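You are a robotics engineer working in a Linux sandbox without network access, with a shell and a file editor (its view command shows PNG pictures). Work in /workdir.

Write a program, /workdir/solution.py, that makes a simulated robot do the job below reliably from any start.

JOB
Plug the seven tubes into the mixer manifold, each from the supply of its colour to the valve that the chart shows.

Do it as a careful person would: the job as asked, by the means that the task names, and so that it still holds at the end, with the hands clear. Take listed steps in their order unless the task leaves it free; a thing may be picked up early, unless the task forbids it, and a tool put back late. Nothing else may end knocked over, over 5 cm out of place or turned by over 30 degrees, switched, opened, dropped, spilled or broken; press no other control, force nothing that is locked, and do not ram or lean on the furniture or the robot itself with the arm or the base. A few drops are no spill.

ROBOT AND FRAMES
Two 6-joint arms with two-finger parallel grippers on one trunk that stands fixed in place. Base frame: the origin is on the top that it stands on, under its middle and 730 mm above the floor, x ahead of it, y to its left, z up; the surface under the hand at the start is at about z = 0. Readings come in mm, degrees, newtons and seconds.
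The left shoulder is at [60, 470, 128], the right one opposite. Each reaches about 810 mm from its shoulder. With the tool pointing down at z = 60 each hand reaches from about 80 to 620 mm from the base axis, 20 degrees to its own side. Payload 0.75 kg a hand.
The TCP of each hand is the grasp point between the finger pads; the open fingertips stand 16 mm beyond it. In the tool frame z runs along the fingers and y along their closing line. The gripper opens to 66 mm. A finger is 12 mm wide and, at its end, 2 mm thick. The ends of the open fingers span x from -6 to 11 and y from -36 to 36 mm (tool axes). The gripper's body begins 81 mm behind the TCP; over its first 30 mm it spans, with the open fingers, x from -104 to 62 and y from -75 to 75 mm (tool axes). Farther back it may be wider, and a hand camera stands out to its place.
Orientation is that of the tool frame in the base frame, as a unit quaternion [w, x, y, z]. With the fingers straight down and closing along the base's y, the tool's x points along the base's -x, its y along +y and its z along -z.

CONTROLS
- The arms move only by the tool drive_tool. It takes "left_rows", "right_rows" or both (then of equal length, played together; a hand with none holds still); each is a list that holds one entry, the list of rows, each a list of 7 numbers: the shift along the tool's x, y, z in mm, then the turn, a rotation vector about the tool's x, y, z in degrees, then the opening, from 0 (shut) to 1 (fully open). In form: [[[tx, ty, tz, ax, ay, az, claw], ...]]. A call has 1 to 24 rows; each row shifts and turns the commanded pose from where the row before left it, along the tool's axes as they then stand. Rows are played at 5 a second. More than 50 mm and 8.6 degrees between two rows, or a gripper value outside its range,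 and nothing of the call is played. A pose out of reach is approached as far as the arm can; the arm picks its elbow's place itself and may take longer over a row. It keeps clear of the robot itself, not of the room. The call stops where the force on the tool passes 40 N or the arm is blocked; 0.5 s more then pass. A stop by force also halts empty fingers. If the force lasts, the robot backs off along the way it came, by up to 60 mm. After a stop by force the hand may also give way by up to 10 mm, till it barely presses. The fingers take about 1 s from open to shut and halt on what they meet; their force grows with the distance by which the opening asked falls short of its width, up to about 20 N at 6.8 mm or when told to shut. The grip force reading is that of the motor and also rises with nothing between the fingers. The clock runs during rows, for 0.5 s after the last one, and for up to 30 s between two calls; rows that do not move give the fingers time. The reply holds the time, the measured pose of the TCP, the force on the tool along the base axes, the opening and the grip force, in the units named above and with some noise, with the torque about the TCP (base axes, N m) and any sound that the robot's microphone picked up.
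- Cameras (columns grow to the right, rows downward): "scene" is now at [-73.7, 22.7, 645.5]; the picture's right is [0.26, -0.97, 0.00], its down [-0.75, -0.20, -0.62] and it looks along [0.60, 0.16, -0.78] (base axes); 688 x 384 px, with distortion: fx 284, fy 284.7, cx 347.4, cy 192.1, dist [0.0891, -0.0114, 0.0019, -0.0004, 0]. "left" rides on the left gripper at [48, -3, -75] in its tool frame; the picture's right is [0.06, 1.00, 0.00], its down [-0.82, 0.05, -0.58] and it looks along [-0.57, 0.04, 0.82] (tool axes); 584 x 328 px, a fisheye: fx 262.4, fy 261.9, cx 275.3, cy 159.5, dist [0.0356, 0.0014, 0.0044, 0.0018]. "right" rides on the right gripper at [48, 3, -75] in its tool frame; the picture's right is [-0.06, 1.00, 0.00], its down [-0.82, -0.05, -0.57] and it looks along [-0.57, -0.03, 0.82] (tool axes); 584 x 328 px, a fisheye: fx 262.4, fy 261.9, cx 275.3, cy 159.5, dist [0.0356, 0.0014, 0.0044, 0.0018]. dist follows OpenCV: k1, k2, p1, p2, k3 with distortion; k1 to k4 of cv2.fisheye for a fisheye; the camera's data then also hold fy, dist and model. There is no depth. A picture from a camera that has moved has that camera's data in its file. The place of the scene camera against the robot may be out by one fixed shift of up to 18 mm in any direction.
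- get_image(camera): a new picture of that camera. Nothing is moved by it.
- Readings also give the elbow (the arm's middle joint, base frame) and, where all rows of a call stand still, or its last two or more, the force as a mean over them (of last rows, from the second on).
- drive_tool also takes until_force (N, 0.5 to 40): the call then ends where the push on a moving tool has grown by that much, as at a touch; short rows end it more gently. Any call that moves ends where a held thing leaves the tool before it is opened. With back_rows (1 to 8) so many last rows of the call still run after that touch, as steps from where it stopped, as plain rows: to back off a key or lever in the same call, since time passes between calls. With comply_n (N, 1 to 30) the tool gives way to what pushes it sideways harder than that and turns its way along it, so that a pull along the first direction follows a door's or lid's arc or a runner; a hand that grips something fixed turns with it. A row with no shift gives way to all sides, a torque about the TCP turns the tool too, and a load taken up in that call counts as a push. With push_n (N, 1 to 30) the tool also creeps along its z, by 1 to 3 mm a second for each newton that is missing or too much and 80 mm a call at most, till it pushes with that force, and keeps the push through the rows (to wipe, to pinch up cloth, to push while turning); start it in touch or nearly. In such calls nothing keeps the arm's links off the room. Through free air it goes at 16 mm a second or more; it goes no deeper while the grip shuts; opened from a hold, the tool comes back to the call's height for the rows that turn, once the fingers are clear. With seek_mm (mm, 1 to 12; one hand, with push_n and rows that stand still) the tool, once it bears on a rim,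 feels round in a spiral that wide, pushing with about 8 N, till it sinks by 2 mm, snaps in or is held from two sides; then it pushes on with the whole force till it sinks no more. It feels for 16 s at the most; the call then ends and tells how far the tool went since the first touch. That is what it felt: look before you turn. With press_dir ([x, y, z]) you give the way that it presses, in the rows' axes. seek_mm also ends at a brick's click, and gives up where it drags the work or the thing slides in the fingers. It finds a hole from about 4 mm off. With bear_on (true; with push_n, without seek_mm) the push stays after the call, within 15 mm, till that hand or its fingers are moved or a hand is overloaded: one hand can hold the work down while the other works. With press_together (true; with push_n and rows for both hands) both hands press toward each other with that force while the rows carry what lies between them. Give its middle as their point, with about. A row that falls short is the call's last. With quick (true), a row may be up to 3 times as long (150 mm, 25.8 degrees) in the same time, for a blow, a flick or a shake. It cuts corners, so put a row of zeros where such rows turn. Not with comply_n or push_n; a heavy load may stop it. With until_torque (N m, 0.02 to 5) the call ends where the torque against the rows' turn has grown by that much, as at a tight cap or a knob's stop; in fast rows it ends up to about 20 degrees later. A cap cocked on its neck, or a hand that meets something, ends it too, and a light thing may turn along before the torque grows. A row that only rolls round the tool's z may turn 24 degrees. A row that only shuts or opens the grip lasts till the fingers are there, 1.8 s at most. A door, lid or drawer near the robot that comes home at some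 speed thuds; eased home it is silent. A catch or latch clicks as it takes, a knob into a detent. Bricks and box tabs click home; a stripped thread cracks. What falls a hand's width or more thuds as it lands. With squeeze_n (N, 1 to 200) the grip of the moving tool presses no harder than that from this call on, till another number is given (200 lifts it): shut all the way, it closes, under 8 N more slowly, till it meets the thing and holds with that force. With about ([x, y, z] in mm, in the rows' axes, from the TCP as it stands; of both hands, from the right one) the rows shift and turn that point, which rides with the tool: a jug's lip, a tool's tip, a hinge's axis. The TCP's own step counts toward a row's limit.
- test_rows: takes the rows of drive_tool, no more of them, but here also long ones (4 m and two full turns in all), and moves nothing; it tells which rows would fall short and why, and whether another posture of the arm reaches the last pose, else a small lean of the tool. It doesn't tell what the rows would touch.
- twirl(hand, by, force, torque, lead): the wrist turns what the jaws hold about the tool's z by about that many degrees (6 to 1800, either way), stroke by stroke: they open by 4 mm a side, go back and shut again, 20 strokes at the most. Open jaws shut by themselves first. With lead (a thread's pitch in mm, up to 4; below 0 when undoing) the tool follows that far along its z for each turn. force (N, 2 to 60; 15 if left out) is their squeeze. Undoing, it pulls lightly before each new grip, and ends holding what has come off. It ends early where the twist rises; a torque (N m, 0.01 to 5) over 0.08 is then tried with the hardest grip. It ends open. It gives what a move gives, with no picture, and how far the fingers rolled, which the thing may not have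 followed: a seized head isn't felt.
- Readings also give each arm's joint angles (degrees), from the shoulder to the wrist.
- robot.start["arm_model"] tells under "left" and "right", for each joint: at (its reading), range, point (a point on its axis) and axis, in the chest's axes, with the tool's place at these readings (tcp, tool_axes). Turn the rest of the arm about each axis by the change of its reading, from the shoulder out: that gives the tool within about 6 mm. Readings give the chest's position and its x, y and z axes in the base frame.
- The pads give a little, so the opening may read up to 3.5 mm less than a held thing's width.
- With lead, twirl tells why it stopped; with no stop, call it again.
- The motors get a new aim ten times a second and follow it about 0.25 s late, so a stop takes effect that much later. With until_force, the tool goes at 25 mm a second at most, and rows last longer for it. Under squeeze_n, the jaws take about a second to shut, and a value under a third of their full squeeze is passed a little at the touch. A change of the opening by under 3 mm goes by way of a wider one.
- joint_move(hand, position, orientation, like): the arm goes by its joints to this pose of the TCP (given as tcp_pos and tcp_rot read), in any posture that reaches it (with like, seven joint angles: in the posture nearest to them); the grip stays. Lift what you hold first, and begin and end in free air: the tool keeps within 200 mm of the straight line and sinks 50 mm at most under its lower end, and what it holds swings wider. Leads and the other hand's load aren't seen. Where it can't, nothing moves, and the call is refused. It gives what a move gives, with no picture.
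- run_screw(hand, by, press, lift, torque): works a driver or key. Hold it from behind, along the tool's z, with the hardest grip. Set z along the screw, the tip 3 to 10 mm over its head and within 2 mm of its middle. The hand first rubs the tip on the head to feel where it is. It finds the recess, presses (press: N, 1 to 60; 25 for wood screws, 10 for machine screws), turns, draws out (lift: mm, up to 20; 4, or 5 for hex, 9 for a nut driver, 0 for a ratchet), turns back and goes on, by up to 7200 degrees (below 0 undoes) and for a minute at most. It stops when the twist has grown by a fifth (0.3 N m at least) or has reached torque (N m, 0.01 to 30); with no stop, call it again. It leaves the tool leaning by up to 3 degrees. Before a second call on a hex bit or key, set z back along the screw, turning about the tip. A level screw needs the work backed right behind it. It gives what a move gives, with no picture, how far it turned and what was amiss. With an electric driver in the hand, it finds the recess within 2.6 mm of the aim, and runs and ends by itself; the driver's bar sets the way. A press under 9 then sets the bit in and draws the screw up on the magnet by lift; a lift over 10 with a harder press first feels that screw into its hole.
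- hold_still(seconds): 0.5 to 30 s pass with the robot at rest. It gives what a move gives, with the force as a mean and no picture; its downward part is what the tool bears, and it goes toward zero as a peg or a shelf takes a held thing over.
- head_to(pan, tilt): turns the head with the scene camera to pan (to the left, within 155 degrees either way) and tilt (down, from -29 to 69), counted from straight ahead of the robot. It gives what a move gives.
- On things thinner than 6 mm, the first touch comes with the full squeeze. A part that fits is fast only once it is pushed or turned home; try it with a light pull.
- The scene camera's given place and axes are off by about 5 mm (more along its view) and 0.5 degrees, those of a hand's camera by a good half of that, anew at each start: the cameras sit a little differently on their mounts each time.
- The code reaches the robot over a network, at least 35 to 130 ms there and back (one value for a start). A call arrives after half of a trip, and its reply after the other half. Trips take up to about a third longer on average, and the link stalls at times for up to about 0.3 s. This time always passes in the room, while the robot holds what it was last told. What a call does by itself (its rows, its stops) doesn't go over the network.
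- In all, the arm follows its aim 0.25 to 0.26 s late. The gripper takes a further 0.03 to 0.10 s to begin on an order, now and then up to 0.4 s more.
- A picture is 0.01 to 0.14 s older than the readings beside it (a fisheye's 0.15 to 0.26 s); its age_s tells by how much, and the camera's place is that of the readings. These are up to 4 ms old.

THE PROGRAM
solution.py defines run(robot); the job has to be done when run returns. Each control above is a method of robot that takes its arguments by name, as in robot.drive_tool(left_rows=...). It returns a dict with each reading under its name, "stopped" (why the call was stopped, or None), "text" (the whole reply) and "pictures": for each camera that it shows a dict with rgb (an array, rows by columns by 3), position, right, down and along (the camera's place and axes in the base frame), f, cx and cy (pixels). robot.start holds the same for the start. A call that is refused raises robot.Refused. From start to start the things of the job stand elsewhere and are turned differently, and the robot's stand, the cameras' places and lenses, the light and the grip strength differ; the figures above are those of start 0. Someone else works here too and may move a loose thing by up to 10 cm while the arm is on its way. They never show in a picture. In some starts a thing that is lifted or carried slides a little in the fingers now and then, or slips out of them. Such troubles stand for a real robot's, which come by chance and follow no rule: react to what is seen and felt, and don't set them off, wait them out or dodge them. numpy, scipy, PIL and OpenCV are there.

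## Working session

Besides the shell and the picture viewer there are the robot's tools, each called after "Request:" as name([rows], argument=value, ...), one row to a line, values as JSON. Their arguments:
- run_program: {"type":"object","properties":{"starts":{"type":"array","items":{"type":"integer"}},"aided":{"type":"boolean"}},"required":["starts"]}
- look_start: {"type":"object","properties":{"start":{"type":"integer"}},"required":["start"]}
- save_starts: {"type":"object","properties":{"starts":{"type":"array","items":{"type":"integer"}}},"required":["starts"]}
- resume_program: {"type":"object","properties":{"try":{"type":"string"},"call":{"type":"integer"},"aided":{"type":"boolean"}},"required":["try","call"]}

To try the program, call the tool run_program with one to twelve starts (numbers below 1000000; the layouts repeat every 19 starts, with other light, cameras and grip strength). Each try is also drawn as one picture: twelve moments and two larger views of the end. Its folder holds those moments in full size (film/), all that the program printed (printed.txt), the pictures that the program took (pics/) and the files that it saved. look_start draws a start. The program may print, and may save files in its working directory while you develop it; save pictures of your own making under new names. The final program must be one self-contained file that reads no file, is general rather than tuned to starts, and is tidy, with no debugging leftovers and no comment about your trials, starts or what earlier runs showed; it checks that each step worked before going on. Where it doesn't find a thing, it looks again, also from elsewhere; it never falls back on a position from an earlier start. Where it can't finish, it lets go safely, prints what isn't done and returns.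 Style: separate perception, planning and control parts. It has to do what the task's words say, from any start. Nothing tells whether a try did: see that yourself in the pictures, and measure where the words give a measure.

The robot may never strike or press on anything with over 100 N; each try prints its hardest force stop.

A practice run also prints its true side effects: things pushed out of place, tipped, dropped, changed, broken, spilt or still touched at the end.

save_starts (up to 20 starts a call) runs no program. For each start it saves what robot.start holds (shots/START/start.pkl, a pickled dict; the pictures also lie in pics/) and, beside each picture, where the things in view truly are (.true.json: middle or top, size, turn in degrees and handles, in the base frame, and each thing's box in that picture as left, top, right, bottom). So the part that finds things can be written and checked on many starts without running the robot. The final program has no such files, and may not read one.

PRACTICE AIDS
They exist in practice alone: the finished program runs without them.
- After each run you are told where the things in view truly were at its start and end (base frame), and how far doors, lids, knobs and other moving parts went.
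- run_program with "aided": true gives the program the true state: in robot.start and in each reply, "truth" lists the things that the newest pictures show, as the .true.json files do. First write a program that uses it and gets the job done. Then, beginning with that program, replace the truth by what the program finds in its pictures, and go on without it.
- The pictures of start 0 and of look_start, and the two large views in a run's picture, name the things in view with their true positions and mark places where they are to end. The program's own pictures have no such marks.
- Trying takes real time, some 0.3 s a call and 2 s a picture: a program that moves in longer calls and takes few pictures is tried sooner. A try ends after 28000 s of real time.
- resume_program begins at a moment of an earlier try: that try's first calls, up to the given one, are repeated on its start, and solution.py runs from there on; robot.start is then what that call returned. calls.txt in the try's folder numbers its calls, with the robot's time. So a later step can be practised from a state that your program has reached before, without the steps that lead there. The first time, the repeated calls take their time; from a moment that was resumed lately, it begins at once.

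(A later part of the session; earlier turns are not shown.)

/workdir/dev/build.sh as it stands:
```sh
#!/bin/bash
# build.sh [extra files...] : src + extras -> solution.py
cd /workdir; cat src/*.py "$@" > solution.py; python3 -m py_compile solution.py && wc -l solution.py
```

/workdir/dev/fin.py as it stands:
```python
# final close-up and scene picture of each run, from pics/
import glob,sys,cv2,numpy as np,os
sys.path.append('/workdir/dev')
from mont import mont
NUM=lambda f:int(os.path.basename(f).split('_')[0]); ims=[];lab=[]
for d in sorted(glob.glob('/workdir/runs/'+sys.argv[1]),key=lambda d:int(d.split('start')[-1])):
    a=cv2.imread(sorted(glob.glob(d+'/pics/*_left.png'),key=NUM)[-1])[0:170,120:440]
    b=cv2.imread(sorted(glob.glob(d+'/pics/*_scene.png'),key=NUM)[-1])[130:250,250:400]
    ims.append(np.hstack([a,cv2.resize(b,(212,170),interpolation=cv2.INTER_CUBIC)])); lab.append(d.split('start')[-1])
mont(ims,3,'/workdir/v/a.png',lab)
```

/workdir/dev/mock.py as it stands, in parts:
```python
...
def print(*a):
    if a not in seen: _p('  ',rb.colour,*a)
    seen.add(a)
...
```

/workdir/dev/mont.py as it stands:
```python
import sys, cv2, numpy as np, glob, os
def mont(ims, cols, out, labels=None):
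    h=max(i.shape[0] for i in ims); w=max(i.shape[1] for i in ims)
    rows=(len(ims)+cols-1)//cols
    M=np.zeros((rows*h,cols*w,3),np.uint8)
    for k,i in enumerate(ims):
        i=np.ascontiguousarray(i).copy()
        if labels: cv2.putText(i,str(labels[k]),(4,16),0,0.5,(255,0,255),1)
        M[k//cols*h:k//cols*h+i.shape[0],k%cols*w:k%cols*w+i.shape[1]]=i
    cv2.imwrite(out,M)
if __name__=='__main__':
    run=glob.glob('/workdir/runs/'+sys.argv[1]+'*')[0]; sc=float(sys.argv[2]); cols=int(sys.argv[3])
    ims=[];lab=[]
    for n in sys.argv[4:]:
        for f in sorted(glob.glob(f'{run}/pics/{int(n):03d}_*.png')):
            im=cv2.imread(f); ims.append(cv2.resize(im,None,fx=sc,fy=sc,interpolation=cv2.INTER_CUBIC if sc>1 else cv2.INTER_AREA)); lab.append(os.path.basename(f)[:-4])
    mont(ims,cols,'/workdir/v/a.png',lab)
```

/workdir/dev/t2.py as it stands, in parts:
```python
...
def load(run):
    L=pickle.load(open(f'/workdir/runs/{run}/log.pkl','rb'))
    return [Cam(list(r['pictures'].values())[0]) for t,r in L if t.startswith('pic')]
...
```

```bash
cd /workdir && cat dev/x1.py; echo -----; cat dev/x10.py; echo -----; cat dev/x12.py; echo ----; cat dev/dbg.py; echo; nproc
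```

```text
VERBOSE=()
_rec('plan_swing', lambda r, room, m, t, *a: '%s lever %s grip %s out %s' % (t.colour, r[0], r[1].p, r[2].p))
_rec('plan_lever', lambda r, room, m, s, x, *y: '%s %s M %s %s' % (x, s, room.manifold.p, turn_vector(room.manifold.R)))
_wrap(Room,'pinned_points',lambda r,room,t: len(r) and say('pinned',t.colour,r[0],r[-1]))
_init=Setback.__init__
def _si(s,*a):
    _init(s,*a); say('SETBACK',[f.name for f in traceback.extract_stack() if f.name not in('g','_si')][-4:],*a, DBG['job'].left.read('joint angles') if 'job' in DBG else '')
Setback.__init__=_si
_wrap(Job,'__init__',lambda r,job,*a: DBG.update(job=job))
_rec('hole_contrasts', lambda r,*a: round(float(r.max()),2))
_run=run
@debugged
def run(robot):
    _run(robot); DBG['job'].scene()
-----
# the tube is made to lean toward another bearing as its first plug goes in
_pr=plan_raise
_AZ=[]
def plan_raise(model, held, start, seat, side):
    if not _AZ: _AZ.append(np.random.default_rng(int(DBG['job'].robot.start['pictures']['scene']['rgb'].sum())))
    az=float(_AZ[0].choice([10,25,40,55,70]))
    path=first_in_reach(model, held, (
        [start, Pose(start.p + [15, -40, 110], turn(Z, yaw) @ start.R),
         Pose(np.array([max(start.p[0] + 60, 260), y, 200]), leaning(62, toward, 55)),
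         Pose(np.array([seat.p[0] - 40, min(seat.p[1], y + 100), 230]), leaning(side + 10, 175, 35)),
         Pose(level(seat.p, 230)-40*X, leaning(side, 100, 40)),
         Pose(level(seat.p, 220)-40*X, leaning(side, az, lean)),
         Pose(level(seat.p, 160), leaning(side, az, 22)), Pose(seat.p + 55 * Z, leaning(side, az, 10))]
        for lean, yaw, toward, y in product((45,35),(-10, -25, 0), (205, 220, 235), (120, 60))))
    say('FORCED',az,bool(path))
    return path or _pr(model, held, start, seat, side)
_rec('plan_way', lambda r, room, m, c, seat, *a: '%s side %s' % (c, r[0]))
_rec('plan_hanging_grips', lambda r, *a: len(r))
-----
_rec('plan_way', lambda r, room, m, c, seat, *a: '%s side %s' % (c, r[0]))
_rec('plan_hanging_grips', lambda r, *a: len(r))
----


# ---- development only ----
import pickle, time, traceback, functools
np.set_printoptions(precision=1, suppress=True, linewidth=200)
DBG = dict(views=[], moves=[], calls=[], truth=[], t=0)
def _wrap(owner, name, after):
    f = owner[name] if isinstance(owner, dict) else getattr(owner, name)
    def g(*a, **k):
        r = f(*a, **k); after(r, *a, **k); return r
    if isinstance(owner, dict): owner[name] = g
    else: setattr(owner, name, g)
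class Tap:
    def __init__(s, robot): s.r = robot; s.start = robot.start; s.Refused = robot.Refused; s.n = 0
    def __getattr__(s, name):
        def g(**k):
            r = getattr(s.r, name)(**k); s.n += 1; DBG['n'] = s.n
            DBG['truth'] = r.get('truth', []); DBG['t'] = r.get('time', DBG['t'])
            for l in r['text'].split('\n'):
                if l.startswith('heard'): say(l)
            return r
        return g
def say(*a): print('[%d %.0f]' % (DBG.get('n', 0), DBG['t']), *a)
def _view(v, owner):
    v.id = len(DBG['views']); arm = isinstance(owner, Arm)
    DBG['views'].append(dict(png=cv2.imencode('.png', v.rgb)[1], pose=(v.pose.p, v.pose.R), focal=v.focal, centre=v.centre, dist=v.dist, fisheye=v.fisheye,
        tool=(owner.pose.p, owner.pose.R) if arm else None, width=owner.width if arm else None, truth=DBG['truth'], n=DBG['n'], where=[f.name for f in traceback.extract_stack() if f.name not in ('g', '_view')][-3:]))
def _plain(x):
    if isinstance(x, View): return ('view', x.id, x.pose.p, x.pose.R, bool(x.clear.all()))
    if isinstance(x, Pose): return ('pose', x.p, x.R)
    if isinstance(x, Tube): return ('tube', x.colour, x.points, x.seen)
    if isinstance(x, Room): return ('room', _plain(vars(x)))
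    if isinstance(x, (list, tuple)): return [_plain(y) for y in x]
    if isinstance(x, dict): return {k: _plain(y) for k, y in x.items()}
    return None if callable(x) or isinstance(x, Kinematics) else x
def _true(colour, plug):
    P = [t for t in DBG['truth'] if t['name'] == colour + ' plug']
    if not P or plug is None: return ''
    t = min(P, key=lambda t: length(t['centre'] - plug.p))
    return 'err %s tilt %.0f/%s' % (plug(3 * Z) - t['centre'], angle_between(plug.R[:, 2], -Z), t.get('tilt'))
def _rec(name, show=None):
    def after(r, *a, **k):
        DBG['calls'].append((name, DBG['n'], _plain(a), _plain(r)))
        m = show and show(r, *a)
        if m is not None and m is not False: say(name, m)
    if name in globals(): _wrap(globals(), name, after)
def _ids(vs): return [v.id for v in vs]
_wrap(Arm, 'look', _view); _wrap(Job, 'scene', _view)
def _move(r, arm, aims):
    DBG['moves'].append((arm.side, DBG['n'], arm.model.joints(arm.aim), arm.model.joints(arm.reported), arm.model.joints(arm.goal) - arm.offsets, arm.sense.copy(), arm.trim.copy(),
                         arm.read('contact_force'), arm.read('ft_torque'), arm.width, arm.pose.p - arm.goal.p))
    if VERBOSE and any(f.name in VERBOSE for f in traceback.extract_stack()): say('  ', arm.side[0], arm.goal.p, 'err', arm.pose.p - arm.goal.p, 'F', arm.read('contact_force'), 'w', arm.width, 'o', np.array(arm.reading[('left' if arm.side=='right' else 'right')+'_contact_force']))
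_wrap(Arm, 'play', _move)
_rec('refit_plug', lambda r, v, c, g: '%s %s moved %s %s' % (_ids(v), c, r.p - g.p, _true(c, r)))
_rec('fit_plug', lambda r, v, c, *a: not v[0].clear.all() and not any(f.name in ('find_hanging_plug', 'refit_plug') for f in traceback.extract_stack()) and '%s %s %s pin %s score %.2f %s' % (_ids(v), c, r[0].p, r[0].R[:, 2] * 10, r[1], '' if v[0].clear.all() else _true(c, r[0])))
_rec('find_held_plug', lambda r, v, c, g: '%s %s %s slant %.1f score %.2f %s' % (_ids(v), c, r[0].p, angle_between(r[0].R[:, 2], Z), r[1], _true(c, DBG['job'].left.pose * r[0])))
_rec('find_hanging_plug', lambda r, v, c, s, *a: r and 'az %.0f dist %.0f z %.0f off %s %s %s' % (bearing(r.p - s[0]) % 360, length(level(r.p - s[0])), r.p[2], r.p - s[-1], _ids(v), _true(c, r)))
_rec('trace_standing_tube')
_rec('track_manifold', lambda r, v, g, *a: (v.id, r and '%s %s' % (r.p - g.p, turn_vector(r.R @ g.R.T))))
_rec('trace_tube')
_rec('lies_on', lambda r, a, b, v: (a.colour, b.colour, bool(r)))
_rec('plan_carry', lambda r, room, m, t, p: r and '%s grip %s z %s release %s over %d' % (t.colour, r[0][0].p, r[0][0].R[:, 2] * 10, r[0][3].p, r[1]))
_wrap(globals(), 'calibrate', lambda r, m, mt, s, *a: len(s) > 4 and say('cal', r[0], r[1].p, r[2].p, r[3]))
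VERBOSE = False
def debugged(body):
    def run(robot):
        t0 = time.time()
        try:
            body(Tap(robot))
        except Exception as e:
            say([(f.name, f.lineno) for f in traceback.extract_tb(e.__traceback__) if f.name != 'g'][2:], repr(e))
        finally:
            DBG.pop('job', None); pickle.dump(DBG, open('log.pkl', 'wb'))
        say('real', time.time() - t0); print(' ' * 3000)
    return run

2
```

```bash
cd /workdir && sed -n 150,215p src/33_grips.py; sed -n 300,400p src/60_job.py
```

```text
    That plug swings round the other one, so that the tube stays straight. The lever is turned
    away from the tube, which could catch in its finger. Of a tube that lies right across, only
    the front half is swung out: the lever bars the rest. exits are where it leaves the manifold.
    """
    if np.ptp(exits[:, 0]) > 1.5 * MANIFOLD_HALF[0] and exits[:, 1].min() > 3 - MANIFOLD_HALF[1]:
        end, lever, past = exits[:, 0].argmin(), (MANIFOLD_HALF[0] - 12, 5), (30, -MANIFOLD_HALF[1], 0)
    else:
        end = exits[:, 1].argmax()
        lever, past = np.sign(exits[end, 0]) * np.array([-50, -45]), (exits[end, 0], -MANIFOLD_HALF[1] - 28, 0)
    plug, pivot = tube.points[[-end, end - 1]]
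    ahead = unit(level(room.manifold(past) - pivot))
    too_far = max(3 - room.solid_distance(pivot + (length(plug - pivot) + PIN_TIP) * ahead), 0)
    for grip, _ in tube_grips(room, tube, np.flatnonzero(length(tube.points - plug) < 10), PLUG_OPENING):
        out = grip.swung(pivot, bearing(ahead) - bearing(plug - pivot))
        out = leant_into_reach(model, out.shifted((6 - out(FINGERTIP)[2]) * Z - too_far * ahead))
        if (out and can_approach(model, grip) and room.clearances([out], hand_balls(PLUG_OPENING))[0].min() > 0
                and np.abs(model.joints(out) - model.joints(grip)).max() < 120):
            return lever, grip, out
    raise Setback(f"the {tube.colour} tube cannot be drawn from under the manifold")


def lies_on(upper, lower, views):
    """Whether the first tube crosses on top of the second."""
    a, b = tube_balls(upper.points), tube_balls(lower.points)
    overlap = a[:, None, 3] + b[:, 3] - 2 - length(a[:, None, :2] - b[:, :2])
    i, j = np.nonzero(overlap > max(0, overlap.max() - 2))
    if not len(i):
        return False
    seen = [np.append(tube.seen, np.repeat(tube.seen[[0, -1]], 4)) for tube in (upper, lower)]
    breaks = np.mean([colour_break(view, lower, upper) - colour_break(view, upper, lower) for view in views])
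    return 4 * breaks + np.mean(np.clip(a[i, 2] - b[j, 2], -6, 6) / 12 + seen[0][i] - seen[1][j]) > 0


FROM_THE_FRONT, FROM_THE_LEFT = (180, 170, 190, 200, 210, 220), (100, 90, 110, 80, 120, 130, 140)


def valve_sides(model, grip):
    """The hand's bearings from a valve that the wrist can turn to from this grip without wringing the tube."""
    return FROM_THE_FRONT if model.joints(grip)[5] < 0 else FROM_THE_LEFT


def plan_hanging_grips(room, model, colour, plug, supply):
    """The ways to take a hanging plug, the best first: the hand's side, and the tool in the plug's frame.

    Where room is short the hand comes askew; the closing fingers then turn the plug a little.
    """
    pin, options = plug.R[:, 2], []
    for roll, skew in product(range(-90, 91, 15), range(-20, 21, 5)):
        frame = Pose(plug.p, plug_axes(pin, turn(pin, roll) @ (unit(level(plug.p - supply.p)) + Z)))
        side, grip = frame.R[:, 0], (frame * AIR_GRIP).swung(plug.p, skew)
        tools = [grip.backed(back) for back in (0, 30, 70)]
        solid, loose = np.min(room.clearances(tools, hand_balls(PLUG_OPENING), [colour]), axis=1)
        margin = min(map(model.margin, tools))
        if solid > -3 and loose > -14 and margin > 2:
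            room_left = min(solid, 10) + 3 * min(solid, 1) + 2 * min(loose, 8) + min(margin, 10)
            cost = 0.06 * angle_between(turn_onto(pin, -Z) @ side, -X) + 0.08 * abs(roll) + 1.5 * abs(skew)
            options.append((valve_sides(model, grip) != FROM_THE_FRONT, cost - room_left, side, frame.inverse() * grip))
    return [option[2:] for option in sorted(options, key=lambda option: option[:2])]


def leaning(side, toward=0.0, degrees=0.0):
    """Axes of a plug with the hand at one bearing and the tube leaning toward another."""
    return turn(heading(toward + 90), degrees) @ plug_axes(-Z, heading(side))


def plan_way(room, model, colour, seat, held, sides, path_to):
            raise Setback(f"the fingers missed the {tube.colour} tube")
        self.room.courses.pop(tube.colour, None)

    @contextlib.contextmanager
    def gripping(self, arm, opening):
        """Ends with the hand open and drawn back; after a setback its load first goes back its way."""
        way = []
        try:
            yield way
        except Setback:
            if way and arm.width > 2:
                reached = np.argmin([length(pose.p - arm.goal.p) for pose in way])
                with contextlib.suppress(Setback):
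                    arm.move(*(pose.shifted(8 * Z) for pose in way[reached::-1]), step=15)
            raise
        finally:
            arm.grip(opening)
            arm.move(arm.goal.backed(50), step=12)

    # ---- Plugging ----

    def plug_supply(self, colour):
        """Lays the tube out and puts its first plug into the supply of its colour."""
        arm, room = self.left, self.room
        place = self.lay_out(colour)
        views = self.look_along(arm, place)
        tube = trace_tube(views, colour, place, room.manifold, room.chart)
        if tube is None or length(tube.frame.p - place.p) > 40:
            raise Setback(f"the {colour} tube is not where it was laid")
        room.courses[colour] = tube.points
        plug = self.hover(colour, views, find_lying_plug(views, tube), Z, TABLE_GRIP)
        socket = room.socket_of(colour, SUPPLY)
        with self.gripping(arm, PLUG_OPENING) as way:
            held = self.take_plug(colour, plug, TABLE_GRIP)
            seat = room.seat(socket)
            side, path = plan_way(room, arm.model, colour, seat, held, range(45, 95, 5),
                                  partial(plan_raise, arm.model, held, arm.goal * held, seat))
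            way.extend([arm.goal, *path])
            arm.follow(way)
            self.insert(colour, held, socket, side)
        room.courses[colour] = bent_tube(seat, Pose(level(seat.p, 45) - 165 * X, plug_axes(-X - Z)))

    def plug_valve(self, colour):
        """Puts the free plug of a tube that stands in its supply into its valve."""
        arm, room = self.left, self.room
        supply, socket = room.seat(room.socket_of(colour, SUPPLY)), room.socket_of(colour, VALVE)
        views, plug = self.find_free_plug(colour, supply)
        grips = plan_hanging_grips(room, arm.model, colour, plug, supply)
        if not grips:
            raise Setback(f"the free {colour} plug is out of reach")
        side, grip = grips[self.setbacks ** 2 // 2 % len(grips)]
        plug = self.hover(colour, views, plug, side, grip)
        with self.gripping(arm, PLUG_OPENING) as way:
            held = self.take_plug(colour, plug, grip)
            seat = room.seat(socket)
            side, path = plan_way(room, arm.model, colour, seat, held, valve_sides(arm.model, arm.goal),
                                  partial(plan_arch, arm.model, held, arm.goal * held, supply, seat))
            way.extend([arm.goal, *path])
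            arm.follow(way)
            self.insert(colour, held, socket, side)
        room.courses[colour] = bent_tube(supply, seat)

    def find_free_plug(self, colour, supply):
        """Follows a tube from its supply as seen from afar; returns close views of its plug, and its pose."""
        arm, room = self.left, self.room
        tops = np.array([-40, 0, 40])
        views = [self.overview(), *self.look_at(arm, level(supply.p - 80 * X, 70), 260, tops)]
        course = trace_standing_tube(views, colour, supply, room.solid_distance)
        if course is None:
            raise Setback(f"the {colour} tube was not seen at its supply")
        room.courses[colour] = course
        views = self.look_at(arm, course[-1], 190, bearing(supply.p - course[-1]) + tops)
        plug = find_hanging_plug(views, colour, course, room.solid_distance)
        if plug is None or plug.p[2] > HIGHEST_HANG:
            raise Setback(f"the free {colour} plug was not found")
        room.courses[colour] = bent_tube(supply, plug)
        return views, plug

    def hover(self, colour, views, plug, side, grip):
        """Goes near a plug and returns its pose as seen from there, with x toward the hand."""
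        arm = self.left
        tool = grip_in_reach(arm.model, Pose(plug.p, plug_axes(plug.R[:, 2], side)), grip)
        arm.opening = PLUG_OPENING + 10
        arm.travel(tool.backed(70))
        arm.move(tool.backed(40), rest=1)
        view = arm.look()
        plug = refit_plug(views + [view], colour, plug)
        if plug_scores([view], colour, plug.p[None], plug.R[None], gap=1.0)[0] < 0.35:
            raise Setback(f"the {colour} plug has moved")
        return Pose(plug.p, plug_axes(plug.R[:, 2], side))

    def take_plug(self, colour, plug, grip):
        """Returns the plug's pose in the tool frame."""
        arm, tool = self.left, grip_in_reach(self.left.model, plug, grip)
        arm.opening = PLUG_OPENING
        arm.approach(tool.backed(10), step=8)
        arm.approach(tool, step=4)
        if not 11 < arm.grip(0.0) < 17:
            raise Setback(f"the fingers missed the {colour} plug")
        held = arm.pose.inverse() * plug
        return self.see_held(colour, Pose(held.p * [1, 0, 1], plug_axes(held.R[:, 2] * [1, 0, 1], -X)), arm.look())
```

```bash
cd /workdir && ls -d runs/067* runs/066*; d=$(ls -d runs/067*476002*); ls $d; ls $d/pics | head -5; cat $d/pics/000_scene.json; cat $d/printed.txt | head -30; for d in runs/066*; do python3 -c "
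import json,sys
print('$d', json.load(open('$d/pics/000_scene.json'))['position'])"; done
```

```text
runs/066_start17
runs/066_start24
runs/066_start28
runs/066_start57000
runs/066_start7608
runs/066_start7627
runs/067_start399000
runs/067_start418249
runs/067_start437499
runs/067_start456749
runs/067_start476002
runs/067_start495244
runs/067_start514488
runs/067_start533746
runs/067_start552987
runs/067_start572236
runs/067_start591477
runs/067_start610718
calls.txt
film
film.png
pics
printed.txt
solution.py
000_left.json
000_left.png
000_right.json
000_right.png
000_scene.json
{"position": [-87.1, 36.8, 637.0], "right": [0.4504, -0.8928, 0.0], "down": [-0.7489, -0.3778, -0.5444], "along": [0.486, 0.2452, -0.8389], "f": 284.3, "cx": 347.4, "cy": 192.1, "fy": 285.0, "dist": [0.0891, -0.0114, 0.0019, -0.0004, 0], "model": "radial", "age_s": 0.04}Setback: the fingers missed the brown tube.
Setback: the left arm fell short: out of reach.
Setback: the left arm fell short: out of reach.
Setback: the brown plug did not click in.
Setback: the brown plug did not click in.
Setback: the brown plug did not click in.
Setback: the brown plug did not click in.
Setback: the brown plug did not click in.
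All seven tubes are plugged in as the chart shows.
runs/066_start17 [-86.7, 47.9, 643.6]
runs/066_start24 [-81.6, 41.3, 644.8]
runs/066_start28 [-98.5, 42.0, 630.3]
runs/066_start57000 [-83.0, 26.9, 636.9]
runs/066_start7608 [-77.3, 25.4, 642.4]
runs/066_start7627 [-89.1, 19.9, 629.5]
```

```bash
cd /workdir && sed "s|^def plan_raise(model, held, start, seat, side):|def plan_raise(model, held, start, seat, side):\n    if length(np.array(DBG['job'].robot.start['pictures']['scene']['position'])-[-87.1,36.8,637.0])<0.5: return _pr(model, held, start, seat, side)|" dev/x10.py > dev/x13.py && head -8 dev/x13.py && bash dev/build.sh dev/dbg.py dev/x1.py dev/x13.py
```

```text
# the tube is made to lean toward another bearing as its first plug goes in
_pr=plan_raise
_AZ=[]
def plan_raise(model, held, start, seat, side):
    if length(np.array(DBG['job'].robot.start['pictures']['scene']['position'])-[-87.1,36.8,637.0])<0.5: return _pr(model, held, start, seat, side)
    if not _AZ: _AZ.append(np.random.default_rng(int(DBG['job'].robot.start['pictures']['scene']['rgb'].sum())))
    az=float(_AZ[0].choice([10,25,40,55,70]))
    path=first_in_reach(model, held, (
2069 solution.py
```

Request:
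run_program(starts=[476002,7608,4,24], aided=true)

```text
start 476002: the program ran to its end; ended at 1272 s after 817 calls; force stops 0; side effects: none; picture: runs/068_start476002/film.png
truly, at the start (base frame, mm): brown tube middle [288.0, 309.0, 30.0]; brown plug middle [224.0, 210.0, 11.0], turned 138.0 degrees; brown plug middle [355.0, 407.0, 11.0], turned 152.0 degrees; white tube middle [405.0, -131.0, 5.0]; white plug middle [284.0, -126.0, 7.0], turned 87.0 degrees; white plug middle [527.0, -137.0, 7.0], turned 87.0 degrees; yellow tube middle [307.0, 474.0, 5.0]; yellow plug middle [192.0, 433.0, 7.0], turned 110.0 degrees; yellow plug middle [422.0, 516.0, 7.0], turned 110.0 degrees; green tube middle [375.0, 18.0, 24.0]; green plug middle [266.0, 69.0, 43.0], turned 67.0 degrees; green plug middle [486.0, -30.0, 9.0], turned 69.0 degrees; orange tube middle [382.0, 397.0, 5.0]; orange plug middle [261.0, 406.0, 8.0], turned 84.0 degrees; orange plug middle [504.0, 390.0, 7.0], turned 88.0 degrees; blue tube middle [362.0, 10.0, 4.0]
truly, at the end (base frame, mm): brown tube middle [351.0, 284.0, 105.0]; brown plug middle [311.0, 247.0, 41.0], turned 138.0 degrees; brown plug middle [386.0, 319.0, 40.0], turned 0.0 degrees; white tube middle [347.0, 301.0, 105.0]; white plug middle [385.0, 282.0, 40.0], turned -179.0 degrees; white plug middle [314.0, 323.0, 40.0], turned 8.0 degrees; yellow tube middle [349.0, 228.0, 106.0]; yellow plug middle [310.0, 209.0, 41.0], turned 169.0 degrees; yellow plug middle [383.0, 244.0, 40.0], turned -44.0 degrees; green tube middle [352.0, 246.0, 103.0]; green plug middle [382.0, 206.0, 41.0], turned 178.0 degrees; green plug middle [313.0, 285.0, 41.0], turned 24.0 degrees; orange tube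 middle [344.0, 133.0, 105.0]; orange plug middle [305.0, 95.0, 41.0], turned -178.0 degrees; orange plug middle [380.0, 167.0, 40.0], turned 1.0 degrees; blue tube middle [340.0, 148.0, 105.0]

start 7608: the program ran to its end; ended at 1354 s after 840 calls; force stops 0; side effects: none; picture: runs/068_start7608/film.png
truly, at the start (base frame, mm): brown tube middle [220.0, 338.0, 6.0]; brown plug middle [109.0, 288.0, 7.0], turned 114.0 degrees; brown plug middle [331.0, 388.0, 8.0], turned 115.0 degrees; white tube middle [267.0, -118.0, 6.0]; white plug middle [160.0, -176.0, 7.0], turned 118.0 degrees; white plug middle [374.0, -58.0, 8.0], turned 120.0 degrees; yellow tube middle [409.0, 530.0, 5.0]; yellow plug middle [287.0, 522.0, 7.0], turned 94.0 degrees; yellow plug middle [531.0, 538.0, 7.0], turned 94.0 degrees; green tube middle [329.0, 115.0, 6.0]; green plug middle [207.0, 115.0, 21.0], turned 89.0 degrees; green plug middle [453.0, 115.0, 18.0], turned 94.0 degrees; orange tube middle [315.0, 374.0, 5.0]; orange plug middle [193.0, 379.0, 7.0], turned 88.0 degrees; orange plug middle [437.0, 369.0, 7.0], turned 88.0 degrees; blue tube middle [331.0, -79.0, 5.0]
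truly, at the end (base frame, mm): brown tube middle [338.0, 270.0, 105.0]; brown plug middle [297.0, 235.0, 41.0], turned 95.0 degrees; brown plug middle [372.0, 307.0, 41.0], turned -44.0 degrees; white tube middle [332.0, 289.0, 106.0]; white plug middle [371.0, 269.0, 41.0], turned -174.0 degrees; white plug middle [300.0, 310.0, 40.0], turned -85.0 degrees; yellow tube middle [335.0, 216.0, 106.0]; yellow plug middle [296.0, 196.0, 40.0], turned 148.0 degrees; yellow plug middle [370.0, 231.0, 40.0], turned -46.0 degrees; green tube middle [338.0, 232.0, 103.0]; green plug middle [368.0, 193.0, 40.0], turned 179.0 degrees; green plug middle [299.0, 272.0, 40.0], turned -21.0 degrees; orange tube middle [331.0, 121.0, 105.0]; orange plug middle [292.0, 83.0, 40.0], turned 175.0 degrees; orange plug middle [366.0, 155.0, 40.0], turned -44.0 degrees; blue tube middle [326.0, 137.0, 105.0]

start 4: the program ran to its end; ended at 1211 s after 712 calls; force stops 0; side effects: none; picture: runs/068_start4/film.png
truly, at the start (base frame, mm): brown tube middle [315.0, 451.0, 5.0]; brown plug middle [206.0, 506.0, 7.0], turned 62.0 degrees; brown plug middle [425.0, 397.0, 7.0], turned 65.0 degrees; white tube middle [373.0, -126.0, 5.0]; white plug middle [253.0, -148.0, 7.0], turned 100.0 degrees; white plug middle [493.0, -104.0, 7.0], turned 100.0 degrees; yellow tube middle [307.0, 462.0, 8.0]; yellow plug middle [229.0, 369.0, 8.0], turned -38.0 degrees; yellow plug middle [392.0, 550.0, 8.0], turned -46.0 degrees; green tube middle [347.0, 21.0, 5.0]; green plug middle [225.0, 32.0, 7.0], turned 85.0 degrees; green plug middle [468.0, 10.0, 7.0], turned 85.0 degrees; orange tube middle [385.0, 368.0, 5.0]; orange plug middle [263.0, 367.0, 7.0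], turned 91.0 degrees; orange plug middle [507.0, 368.0, 7.0], turned 90.0 degrees; blue tube middle [271.0, -2.0, 5.0]
truly, at the end (base frame, mm): brown tube middle [362.0, 268.0, 104.0]; brown plug middle [331.0, 224.0, 41.0], turned 120.0 degrees; brown plug middle [387.0, 312.0, 40.0], turned -45.0 degrees; white tube middle [352.0, 285.0, 106.0]; white plug middle [395.0, 275.0, 40.0], turned 179.0 degrees; white plug middle [316.0, 298.0, 40.0], turned -106.0 degrees; yellow tube middle [374.0, 212.0, 106.0]; yellow plug middle [339.0, 186.0, 40.0], turned 95.0 degrees; yellow plug middle [402.0, 238.0, 40.0], turned 0.0 degrees; green tube middle [371.0, 232.0, 103.0]; green plug middle [410.0, 200.0, 41.0], turned 135.0 degrees; green plug middle [324.0, 261.0, 40.0], turned -46.0 degrees; orange tube middle [391.0, 120.0, 105.0]; orange plug middle [362.0, 75.0, 40.0], turned 136.0 degrees; orange plug middle [417.0, 163.0, 40.0], turned 2.0 degrees; blue tube middle [382.0, 136.0, 106.0]

start 24: the program ran to its end; ended at 1227 s after 771 calls; force stops 0; side effects: none; picture: runs/068_start24/film.png
truly, at the start (base frame, mm): brown tube middle [194.0, 357.0, 6.0]; brown plug middle [82.0, 309.0, 7.0], turned 115.0 degrees; brown plug middle [310.0, 397.0, 7.0], turned 109.0 degrees; white tube middle [284.0, -105.0, 5.0]; white plug middle [162.0, -110.0, 7.0], turned 92.0 degrees; white plug middle [406.0, -101.0, 7.0], turned 92.0 degrees; yellow tube middle [322.0, 554.0, 5.0]; yellow plug middle [201.0, 569.0, 7.0], turned 83.0 degrees; yellow plug middle [443.0, 539.0, 7.0], turned 83.0 degrees; green tube middle [238.0, 20.0, 5.0]; green plug middle [116.0, 35.0, 7.0], turned 83.0 degrees; green plug middle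 [359.0, 6.0, 7.0], turned 83.0 degrees; orange tube middle [206.0, 354.0, 9.0]; orange plug middle [84.0, 346.0, 8.0], turned 95.0 degrees; orange plug middle [328.0, 357.0, 8.0], turned 90.0 degrees; blue tube middle [281.0, -41.0, 5.0]
truly, at the end (base frame, mm): brown tube middle [276.0, 252.0, 104.0]; brown plug middle [235.0, 220.0, 40.0], turned 75.0 degrees; brown plug middle [314.0, 289.0, 41.0], turned 52.0 degrees; white tube middle [284.0, 270.0, 100.0]; white plug middle [310.0, 251.0, 40.0], turned 180.0 degrees; white plug middle [241.0, 296.0, 41.0], turned -76.0 degrees; yellow tube middle [269.0, 199.0, 106.0]; yellow plug middle [231.0, 182.0, 41.0], turned 95.0 degrees; yellow plug middle [307.0, 213.0, 41.0], turned 3.0 degrees; green tube middle [280.0, 219.0, 86.0]; green plug middle [303.0, 175.0, 40.0], turned -45.0 degrees; green plug middle [238.0, 258.0, 40.0], turned -158.0 degrees; orange tube middle [263.0, 100.0, 105.0]; orange plug middle [222.0, 69.0, 40.0], turned 143.0 degrees; orange plug middle [300.0, 137.0, 40.0], turned -41.0 degrees; blue tube middle [257.0, 120.0, 106.0]
```

```bash
cd /workdir && cp keep/solution_067.py solution.py && for d in runs/068*; do echo == $d; grep -E "SETBACK|Setback|All seven|Not done|FORCED|thud|plan_way" $d/printed.txt | cut -c1-170 | awk '{printf "%s | ", $0} END {print ""}' | sed 's/plan_way //g' | cut -c1-1500; grep -c "heard: snap" $d/printed.txt; done; python3 dev/fin.py '068*'
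```

```text
== runs/068_start24
[70 127] FORCED 25.0 True | [70 127] red side 45 | [120 211] red side 180 | [175 299] FORCED 10.0 True | [175 299] blue side 45 | [213 356] blue side 180 | [263 434] FORCED 55.0 True | [263 434] orange side 45 | [299 487] orange side 170 | [350 569] FORCED 10.0 True | [350 569] green side 45 | [387 626] green side 190 | [438 712] FORCED 10.0 True | [438 712] yellow side 45 | [484 778] yellow side 180 | [538 867] FORCED 40.0 True | [538 867] white side 45 | [578 946] white side 200 | [626 1021] FORCED 55.0 True | [626 1021] brown side 45 | [672 1092] brown side 80 | [719 1147] SETBACK ['attempt', 'plug_next_end', 'plug_valve', 'insert'] the brown plug did not click in [ 24.3  -6.8   0.  144.4  67.5  55.8  53. ] | Setback: the brown plug did not click in. | [746 1193] brown side 180 | All seven tubes are plugged in as the chart shows. | 
14
== runs/068_start4
[72 126] FORCED 55.0 True | [72 126] red side 45 | [109 198] red side 180 | [168 291] FORCED 55.0 True | [168 291] blue side 45 | [206 367] SETBACK ['attempt', 'plug_next_end', 'plug_valve', 'take_plug'] the fingers missed the blue plug [  58.2    5.8    0.   120.3  -33.4   55.8 -115.1] | Setback: the fingers missed the blue plug. | [232 409] blue side 180 | [285 489] FORCED 55.0 True | [285 489] orange side 45 | [320 544] orange side 180 | [372 625] FORCED 55.0 True | [372 625] green side 45 | [410 696] green side 180 | [465 775] FORCED 55.0 True | [465 775] yellow side 45 | [504 852] yellow side 180 | [558 944] FORCED 40.0 True | [558 944] white side 45 | [595 1020] white side 200 | [648 1101] FORCED 55.0 True | [648 1101] brown side 45 | [686 1175] brown side 180 | All seven tubes are plugged in as the chart shows. | 
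14
== runs/068_start476002
[194 319] red side 45 | [228 370] red side 180 | [284 456] blue side 45 | [320 508] blue side 180 | [371 590] orange side 45 | [406 642] orange side 180 | [458 730] green side 45 | [503 793] green side 190 | [559 881] yellow side 45 | [608 946] yellow side 180 | [665 1040] white side 45 | [701 1101] white side 200 | [756 1182] brown side 45 | [791 1235] brown side 180 | All seven tubes are plugged in as the chart shows. | 
14
== runs/068_start7608
[167 277] FORCED 25.0 True | [167 277] red side 45 | [206 334] red side 180 | [304 497] FORCED 40.0 True | [304 497] blue side 45 | [339 549] blue side 180 | [413 662] FORCED 70.0 True | [413 662] orange side 45 | [448 714] orange side 180 | [498 800] FORCED 70.0 True | [498 800] green side 45 | [535 853] green side 180 | [588 937] FORCED 55.0 True | [588 937] yellow side 45 | [628 1011] yellow side 180 | [685 1101] FORCED 55.0 True | [685 1101] white side 50 | [724 1175] white side 200 | [778 1251] FORCED 55.0 True | [778 1251] brown side 45 | [815 1319] brown side 180 | All seven tubes are plugged in as the chart shows. | 
14
```

View /workdir/v/a.png

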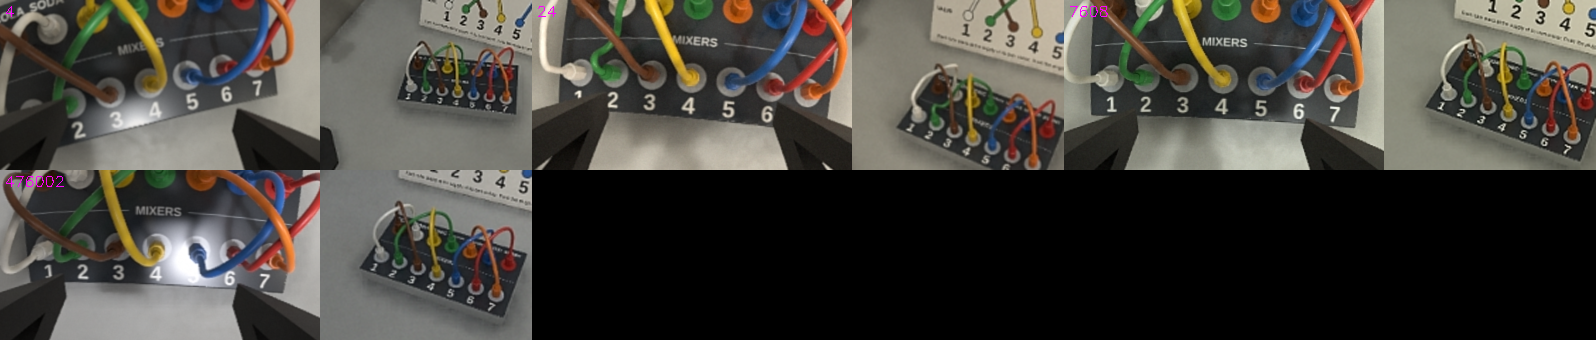

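```bash
cd /workdir && grep -n -B12 -A14 "SETBACK" runs/068_start4/printed.txt | cut -c1-200; echo; grep -n -B22 -A10 "SETBACK" runs/068_start24/printed.txt | cut -c1-200; for d in runs/066*; do echo == $d; grep -E "^Setback" $d/printed.txt; done
```

```text
46-[164 285] refit_plug [38, 39, 40] blue moved [-0.3 -0.2  0.1] 
47-[168 291] find_held_plug [41] blue [ 0.9  0.2 14.5] slant 43.1 score 0.53 
48-[168 291] FORCED 55.0 True
49-[168 291] plan_way blue side 45
50-[173 305] track_manifold (42, '[0.3 0.9 0.3] [ 0.   0.  -0.1]')
51-[173 305] find_held_plug [42] blue [ 0.5  0.2 15.4] slant 43.6 score 0.54 
52-[175 307] track_manifold (43, '[-0.  -0.  -0.1] [0.1 0.  0. ]')
53-[175 307] find_held_plug [43] blue [ 0.2  0.1 16.3] slant 43.9 score 0.57 
54-[184 316] heard: snap
55-[198 344] find_hanging_plug az 134 dist 142 z 51 off [-31.1 -10.2  16.8] [47, 48] 
56-[198 344] plan_hanging_grips 92
57-[203 360] refit_plug [47, 48, 49] blue moved [-1.  -0.3  8.4] 
58:[206 367] SETBACK ['attempt', 'plug_next_end', 'plug_valve', 'take_plug'] the fingers missed the blue plug [  58.2    5.8    0.   120.3  -33.4   55.8 -115.1]
59-Setback: the fingers missed the blue plug.
60-[216 387] hole_contrasts 0.54
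61-[216 387] hole_contrasts 0.81
62-[216 387] hole_contrasts 0.82
63-[225 398] find_hanging_plug az 137 dist 171 z 50 off [  1.7   6.7 -10.7] [56, 57] 
64-[225 398] plan_hanging_grips 97
65-[228 403] refit_plug [56, 57, 58] blue moved [ 0.3 -0.1  0.5] 
66-[232 409] find_held_plug [59] blue [ 0.9  0.1 10.9] slant 46.9 score 0.45 
67-[232 409] plan_way blue side 180
68-[236 418] track_manifold (60, '[-0.  -0.6 -0.2] [-0.1  0.   0.1]')
69-[236 418] find_held_plug [60] blue [ 0.6  0.2 11.6] slant 47.3 score 0.57 
70-[238 419] track_manifold (61, '[ 0.1 -0.4 -0. ] [-0.   0.1 -0.1]')
71-[238 419] find_held_plug [61] blue [ 0.3  0.3 12. ] slant 47.8 score 0.60 
72-[246 428] heard: snap

161-[633 1037] track_manifold (140, '[ 0.8  0.2 -2.5] [ 0.  -0.1 -0.1]')
162-[633 1037] find_held_plug [140] brown [ 1.2  0.3 14.9] slant 42.1 score 0.61 err [10.9 -3.3 -1. ] tilt 1/2
163-[641 1045] track_manifold (141, '[-0.7 -1.5  0.8] [0.  0.  0.2]')
164-[641 1045] find_held_plug [141] brown [ 0.8  0.4 15.6] slant 42.6 score 0.61 err [10.4 -3.  -1.6] tilt 1/2
165-[651 1055] heard: snap
166-[665 1080] find_hanging_plug az 150 dist 168 z 34 off [-29.7  -5.6  -0.6] [145, 146] err [10.2 -2.1 -0.2] tilt 41/43
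167-[665 1080] plan_hanging_grips 17
168-[668 1085] refit_plug [145, 146, 147] brown moved [-0.5 -0.3 -1. ] err [ 9.6 -2.4 -1.2] tilt 42/43
169-[672 1092] find_held_plug [148] brown [1.4 0.1 7.4] slant 49.6 score 0.61 err [11.1 -1.5 -0.3] tilt 42/42
170-[672 1092] plan_way brown side 80
171-[676 1102] track_manifold (149, '[-0.3  0.8  2. ] [-0.1 -0.  -0.1]')
172-[676 1102] find_held_plug [149] brown [1.  0.1 8.2] slant 50.7 score 0.58 err [10.7 -3.  -1.1] tilt 1/1
173-[678 1104] track_manifold (150, '[ 0.8 -0.5 -0.9] [-0.   0.   0.3]')
174-[678 1104] find_held_plug [150] brown [0.7 0.3 9. ] slant 50.3 score 0.61 err [10.5 -4.1 -1.6] tilt 3/1
175-[687 1114] track_manifold (151, '[-0.1 -0.2  0.9] [-0.1 -0.  -0.3]')
176-[687 1114] find_held_plug [151] brown [0.2 0.3 9.9] slant 51.8 score 0.61 err [10.5 -4.2 -2.8] tilt 2/1
177-[696 1123] track_manifold (152, '[ 0.4 -0.4 -1.7] [ 0. -0. -0.]')
178-[696 1123] find_held_plug [152] brown [0.2 0.4 9.9] slant 52.1 score 0.61 err [10.5 -3.5 -2.1] tilt 1/0
179-[705 1132] track_manifold (153, '[-0.2  0.4  1.1] [-0.   0.1  0.3]')
180-[705 1132] find_held_plug [153] brown [0.6 0.3 9.4] slant 51.2 score 0.61 err [10.9 -3.6 -2.1] tilt 1/0
181-[712 1139] track_manifold (154, '[-0.4  0.1 -0.3] [-0.   0.  -0.1]')
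182-[712 1139] find_held_plug [154] brown [0.4 0.5 9.7] slant 51.0 score 0.59 err [10.1 -4.  -2.2] tilt 1/0
183:[719 1147] SETBACK ['attempt', 'plug_next_end', 'plug_valve', 'insert'] the brown plug did not click in [ 24.3  -6.8   0.  144.4  67.5  55.8  53. ]
184-Setback: the brown plug did not click in.
185-[730 1172] hole_contrasts 0.55
186-[730 1172] hole_contrasts 0.74
187-[730 1172] hole_contrasts 0.73
188-[739 1182] find_hanging_plug az 171 dist 140 z 26 off [ 0.6 -2.9  7.3] [161, 162] err [10.  -2.   0.5] tilt 17/13
189-[739 1182] plan_hanging_grips 53
190-[742 1187] refit_plug [161, 162, 163] brown moved [ 0.4 -0.4  0.3] err [10.5 -2.6  0.7] tilt 13/13
191-[746 1193] find_held_plug [164] brown [ 0.9  0.2 10.4] slant 47.7 score 0.50 err [11.1 -2.6 -0.4] tilt 13/13
192-[746 1193] plan_way brown side 180
193-[750 1202] track_manifold (165, '[-0.8 -0.4  0.8] [-0.1  0.   0.1]')
== runs/066_start17
== runs/066_start24
== runs/066_start28
== runs/066_start57000
== runs/066_start7608
Setback: the left arm fell short: out of reach.
Setback: the left arm fell short: out of reach.
Setback: the brown tube was not seen at its supply.
Setback: the brown plug did not click in.
Setback: the brown tube was not seen at its supply.
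Setback: the brown plug did not click in.
Setback: the brown tube was not seen at its supply.
Setback: the brown plug did not click in.
== runs/066_start7627
```

```bash
cd /workdir && cat dev/t112.py; grep -n -A8 "find_hanging_plug" runs/066_start24/printed.txt | tail -12 | cut -c1-170; grep -n "def grip_in_reach" -A16 src/*.py; sed -n 212,275p src/33_grips.py
```

```text
exec(open('dev/lib.py').read())
from multiprocessing import Pool
np.set_printoptions(precision=0,suppress=True)
OLD={}
for f in sorted(glob.glob('/workdir/keep/src_066/*.py')): exec(compile(open(f).read(),f,'exec'),OLD)
K=Kinematics(shot(0),'left'); B=hand_balls(28)
def one(d):
    L=Log(d[5:]); out=[]; n=0
    for n_,a,r in [*L.calls('plan_hanging_grip'),*L.calls('plan_hanging_grips')]:
        room,_,c,plug,sup=a
        if plug.p[2]>152 or (d.endswith('065_start28') and 790<n_<1400): continue
        n+=1; ro=OLD['Room'](); vars(ro).update(vars(room))
        o=OLD['plan_hanging_grips'](ro,K,c,plug,sup); p=plan_hanging_grips(room,K,c,plug,sup)
        if not(o and p): out.append((n_,c,len(o),len(p))); continue
        F=lambda s: Pose(plug.p,plug_axes(plug.R[:,2],s))
        go,gn=grip_in_reach(K,F(o[0]),AIR_GRIP),F(p[0][0])*p[0][1]
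        if not np.allclose(go.R,gn.R,atol=1e-3):
            sk=turn_vector(gn.R@(F(p[0][0])*AIR_GRIP).R.T)[2]
            f=lambda g:'%s %s m%.0f'%(K.joints(g),np.min(room.clearances([g.backed(b) for b in(0,30,70)],B,[c]),axis=1),min(K.margin(g.backed(b)) for b in(0,30,70)))
            held=AIR_GRIP.inverse(); seat=room.seat(room.socket_of(c,1))
            try: sd=plan_way(room,K,c,seat,held,valve_sides(K,gn),partial(plan_arch,K,held,gn*held,sup,seat))[0]
            except Setback: sd='NOWAY'
            out.append((n_,c,'az %.0f'%(bearing(plug.p-sup.p)%360),f(go),'->',f(gn),'skew %.0f'%sk,sd))
    return d,n,out
with Pool(2) as P:
    N=0
    for d,n,out in P.imap(one,[d for d in sorted(glob.glob('runs/06[3456]*')) if os.path.exists(d+'/log.pkl')]):
        N+=n
        for o in out: print(d[5:8],d[14:],*o)
    print(N)
150-[580 911] track_manifold (130, '[-0.4  0.7 -1.7] [-0.   0.  -0.1]')
151-[580 911] find_held_plug [130] white [-1.5  0.2 13. ] slant 50.3 score 0.57 err [10.7 -3.7  0.7] tilt 1/1
--
166:[659 1038] find_hanging_plug az 148 dist 165 z 37 off [-18.1  -8.2   1.4] [145, 146] err [10.8 -2.   0.5] tilt 42/44
167-[659 1038] plan_hanging_grips 6
168-[663 1049] refit_plug [145, 146, 147] brown moved [ 0.2 -0.3 -1.3] err [11.  -2.1 -0.8] tilt 42/44
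169-[667 1054] find_held_plug [148] brown [0.6 0.2 7.4] slant 48.7 score 0.54 err [10.9 -2.4  0.8] tilt 42/43
170-[667 1054] plan_way brown side 180
171-[671 1064] track_manifold (149, '[ 0.8 -0.7  1.8] [-0.2 -0.   0.1]')
172-[671 1064] find_held_plug [149] brown [-0.3  0.4  8.5] slant 51.1 score 0.57 err [10.8 -3.7 -0.7] tilt 2/1
173-[673 1065] track_manifold (150, '[-0.6 -0.7 -0.8] [-0.1 -0.1 -0.2]')
174-[673 1065] find_held_plug [150] brown [-0.5  0.3  8.8] slant 50.6 score 0.62 err [10.8 -3.9 -0.8] tilt 2/2
src/33_grips.py:46:def grip_in_reach(model, plug, grip):
src/33_grips.py-47-    """The tool's pose at a plug; where the wrist is at its end, the closing fingers turn the plug a little."""
src/33_grips.py-48-    tools = [(plug * grip).swung(plug.p, angle) for angle in (0, -5, 5, -10, 10, -15, 15, -20, 20)]
src/33_grips.py-49-    return max(tools, key=lambda tool: min(model.margin(tool), 2))
src/33_grips.py-50-
src/33_grips.py-51-
src/33_grips.py-52-def straight_course(place):
src/33_grips.py-53-    return place(np.outer(np.linspace(-0.5, 0.5, 25), (PLUG_SPACING + 2 * PIN_TIP) * X) + BODY_RADIUS * Z)
src/33_grips.py-54-
src/33_grips.py-55-
src/33_grips.py-56-def plan_stage(room, colour):
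src/33_grips.py-57-    """Where to lay a tube in front of the manifold so that the plug at its +x end can be taken."""
src/33_grips.py-58-    places = [Pose(np.array([x, room.manifold.p[1] + y, 0.0]), turn(Z, angle))
src/33_grips.py-59-              for x, y, angle in product(range(70, 260, 10), range(-100, 1, 20), (65, 75, 85))]
src/33_grips.py-60-    courses = np.array([straight_course(place) for place in places])
src/33_grips.py-61-    tools = [place * Pose(PLUG_SPACING / 2 * X + BODY_RADIUS * Z, plug_axes(X)) * TABLE_GRIP for place in places]
src/33_grips.py-62-    solid, loose = room.clearances(tools, hand_balls(PLUG_OPENING), [colour])
    return turn(heading(toward + 90), degrees) @ plug_axes(-Z, heading(side))


def plan_way(room, model, colour, seat, held, sides, path_to):
    """The hand's bearing from a socket, the first of sides with room enough and a path, and that path."""
    def score(side):
        tool = Pose(seat.p, leaning(side)) * held.inverse()
        tools = [tool, tool.shifted(40 * Z), tool.backed(40)]
        balls = hand_balls(PLUG_OPENING)
        solid = room.clearances(tools, balls[balls[:, 3] > 15])[0].min()
        loose = room.clearances(tools, balls, [colour])[1].min()
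        return 2 * min(solid, 10) + 0.5 * min(loose, 0) + 3 * min(*map(model.margin, tools), 8)

    for side in sorted(sides, key=lambda side: 0.1 * abs(side - sides[0]) - score(side)):
        if path := path_to(side):
            return side, path
    raise Setback(f"the arm cannot bring the {colour} plug to its socket")


def first_in_reach(model, held, plans, adjust=lambda tool: tool):
    """The tool's path for the first list of plug poses that the arm can follow; None if there is none."""
    best, chosen = 0.0, None
    for stops in plans:
        tools = [stop * held.inverse() for stop in stops]
        if np.abs(np.diff([model.joints(tool) for tool in tools], axis=0)).max() > 170:
            continue
        path = [adjust(tool) for tool in path_through(model, tools, step=14)]
        margin = min(*map(model.margin, path[2:]), 4)
        if margin > best:
            best, chosen = margin, path
        if best == 4:
            break
    return chosen


def plan_raise(model, held, start, seat, side):
    """From the table to above a supply, so that the tube comes to bend toward the robot."""
    return first_in_reach(model, held, (
        [start, Pose(start.p + [15, -40, 110], turn(Z, yaw) @ start.R),
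         Pose(np.array([max(start.p[0] + 60, 260), y, 200]), leaning(62, toward, 55)),
         Pose(np.array([seat.p[0] - 40, min(seat.p[1], y + 100), 230]), leaning(side + 10, 175, 35)),
         Pose(level(seat.p, 160), leaning(side, 170, 20)), Pose(seat.p + 55 * Z, leaning(side, 170, 8))]
        for yaw, toward, y in product((-10, -25, 0), (205, 220, 235), (120, 60))))


def plan_arch(model, held, start, supply, seat, side):
    """Bends a tube from its supply over the other tubes to above its valve.

    The plug goes round the supply and never across it, which would kink the tube.
    """
    out, toward = bearing(np.array([start.p, seat.p]) - supply.p) % 360

    def stop(way, distance, height, lean, twist):
        return Pose(level(supply.p, height) + distance * heading(way),
                    leaning(side + twist + 0.3 * (way - side), way + 180, lean))

    def stops(swing, lean, twist):
        arc = np.linspace((out + swing, lean), (toward, lean - 10), 2 + int(abs(out + swing - toward) / 60))
        return [start, stop(out + swing, 160, max(120, start.p[2] + 25), 55, twist),
                *(stop(way, 125, 175, tilt, twist) for way, tilt in arc),
                stop(toward, length(seat.p - supply.p) + 15, 135, 20, twist / 2), Pose(seat.p + 55 * Z, leaning(side))]

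    def slackened(tool):
        """The tool, brought so near the supply that the tube does not draw tight."""
```

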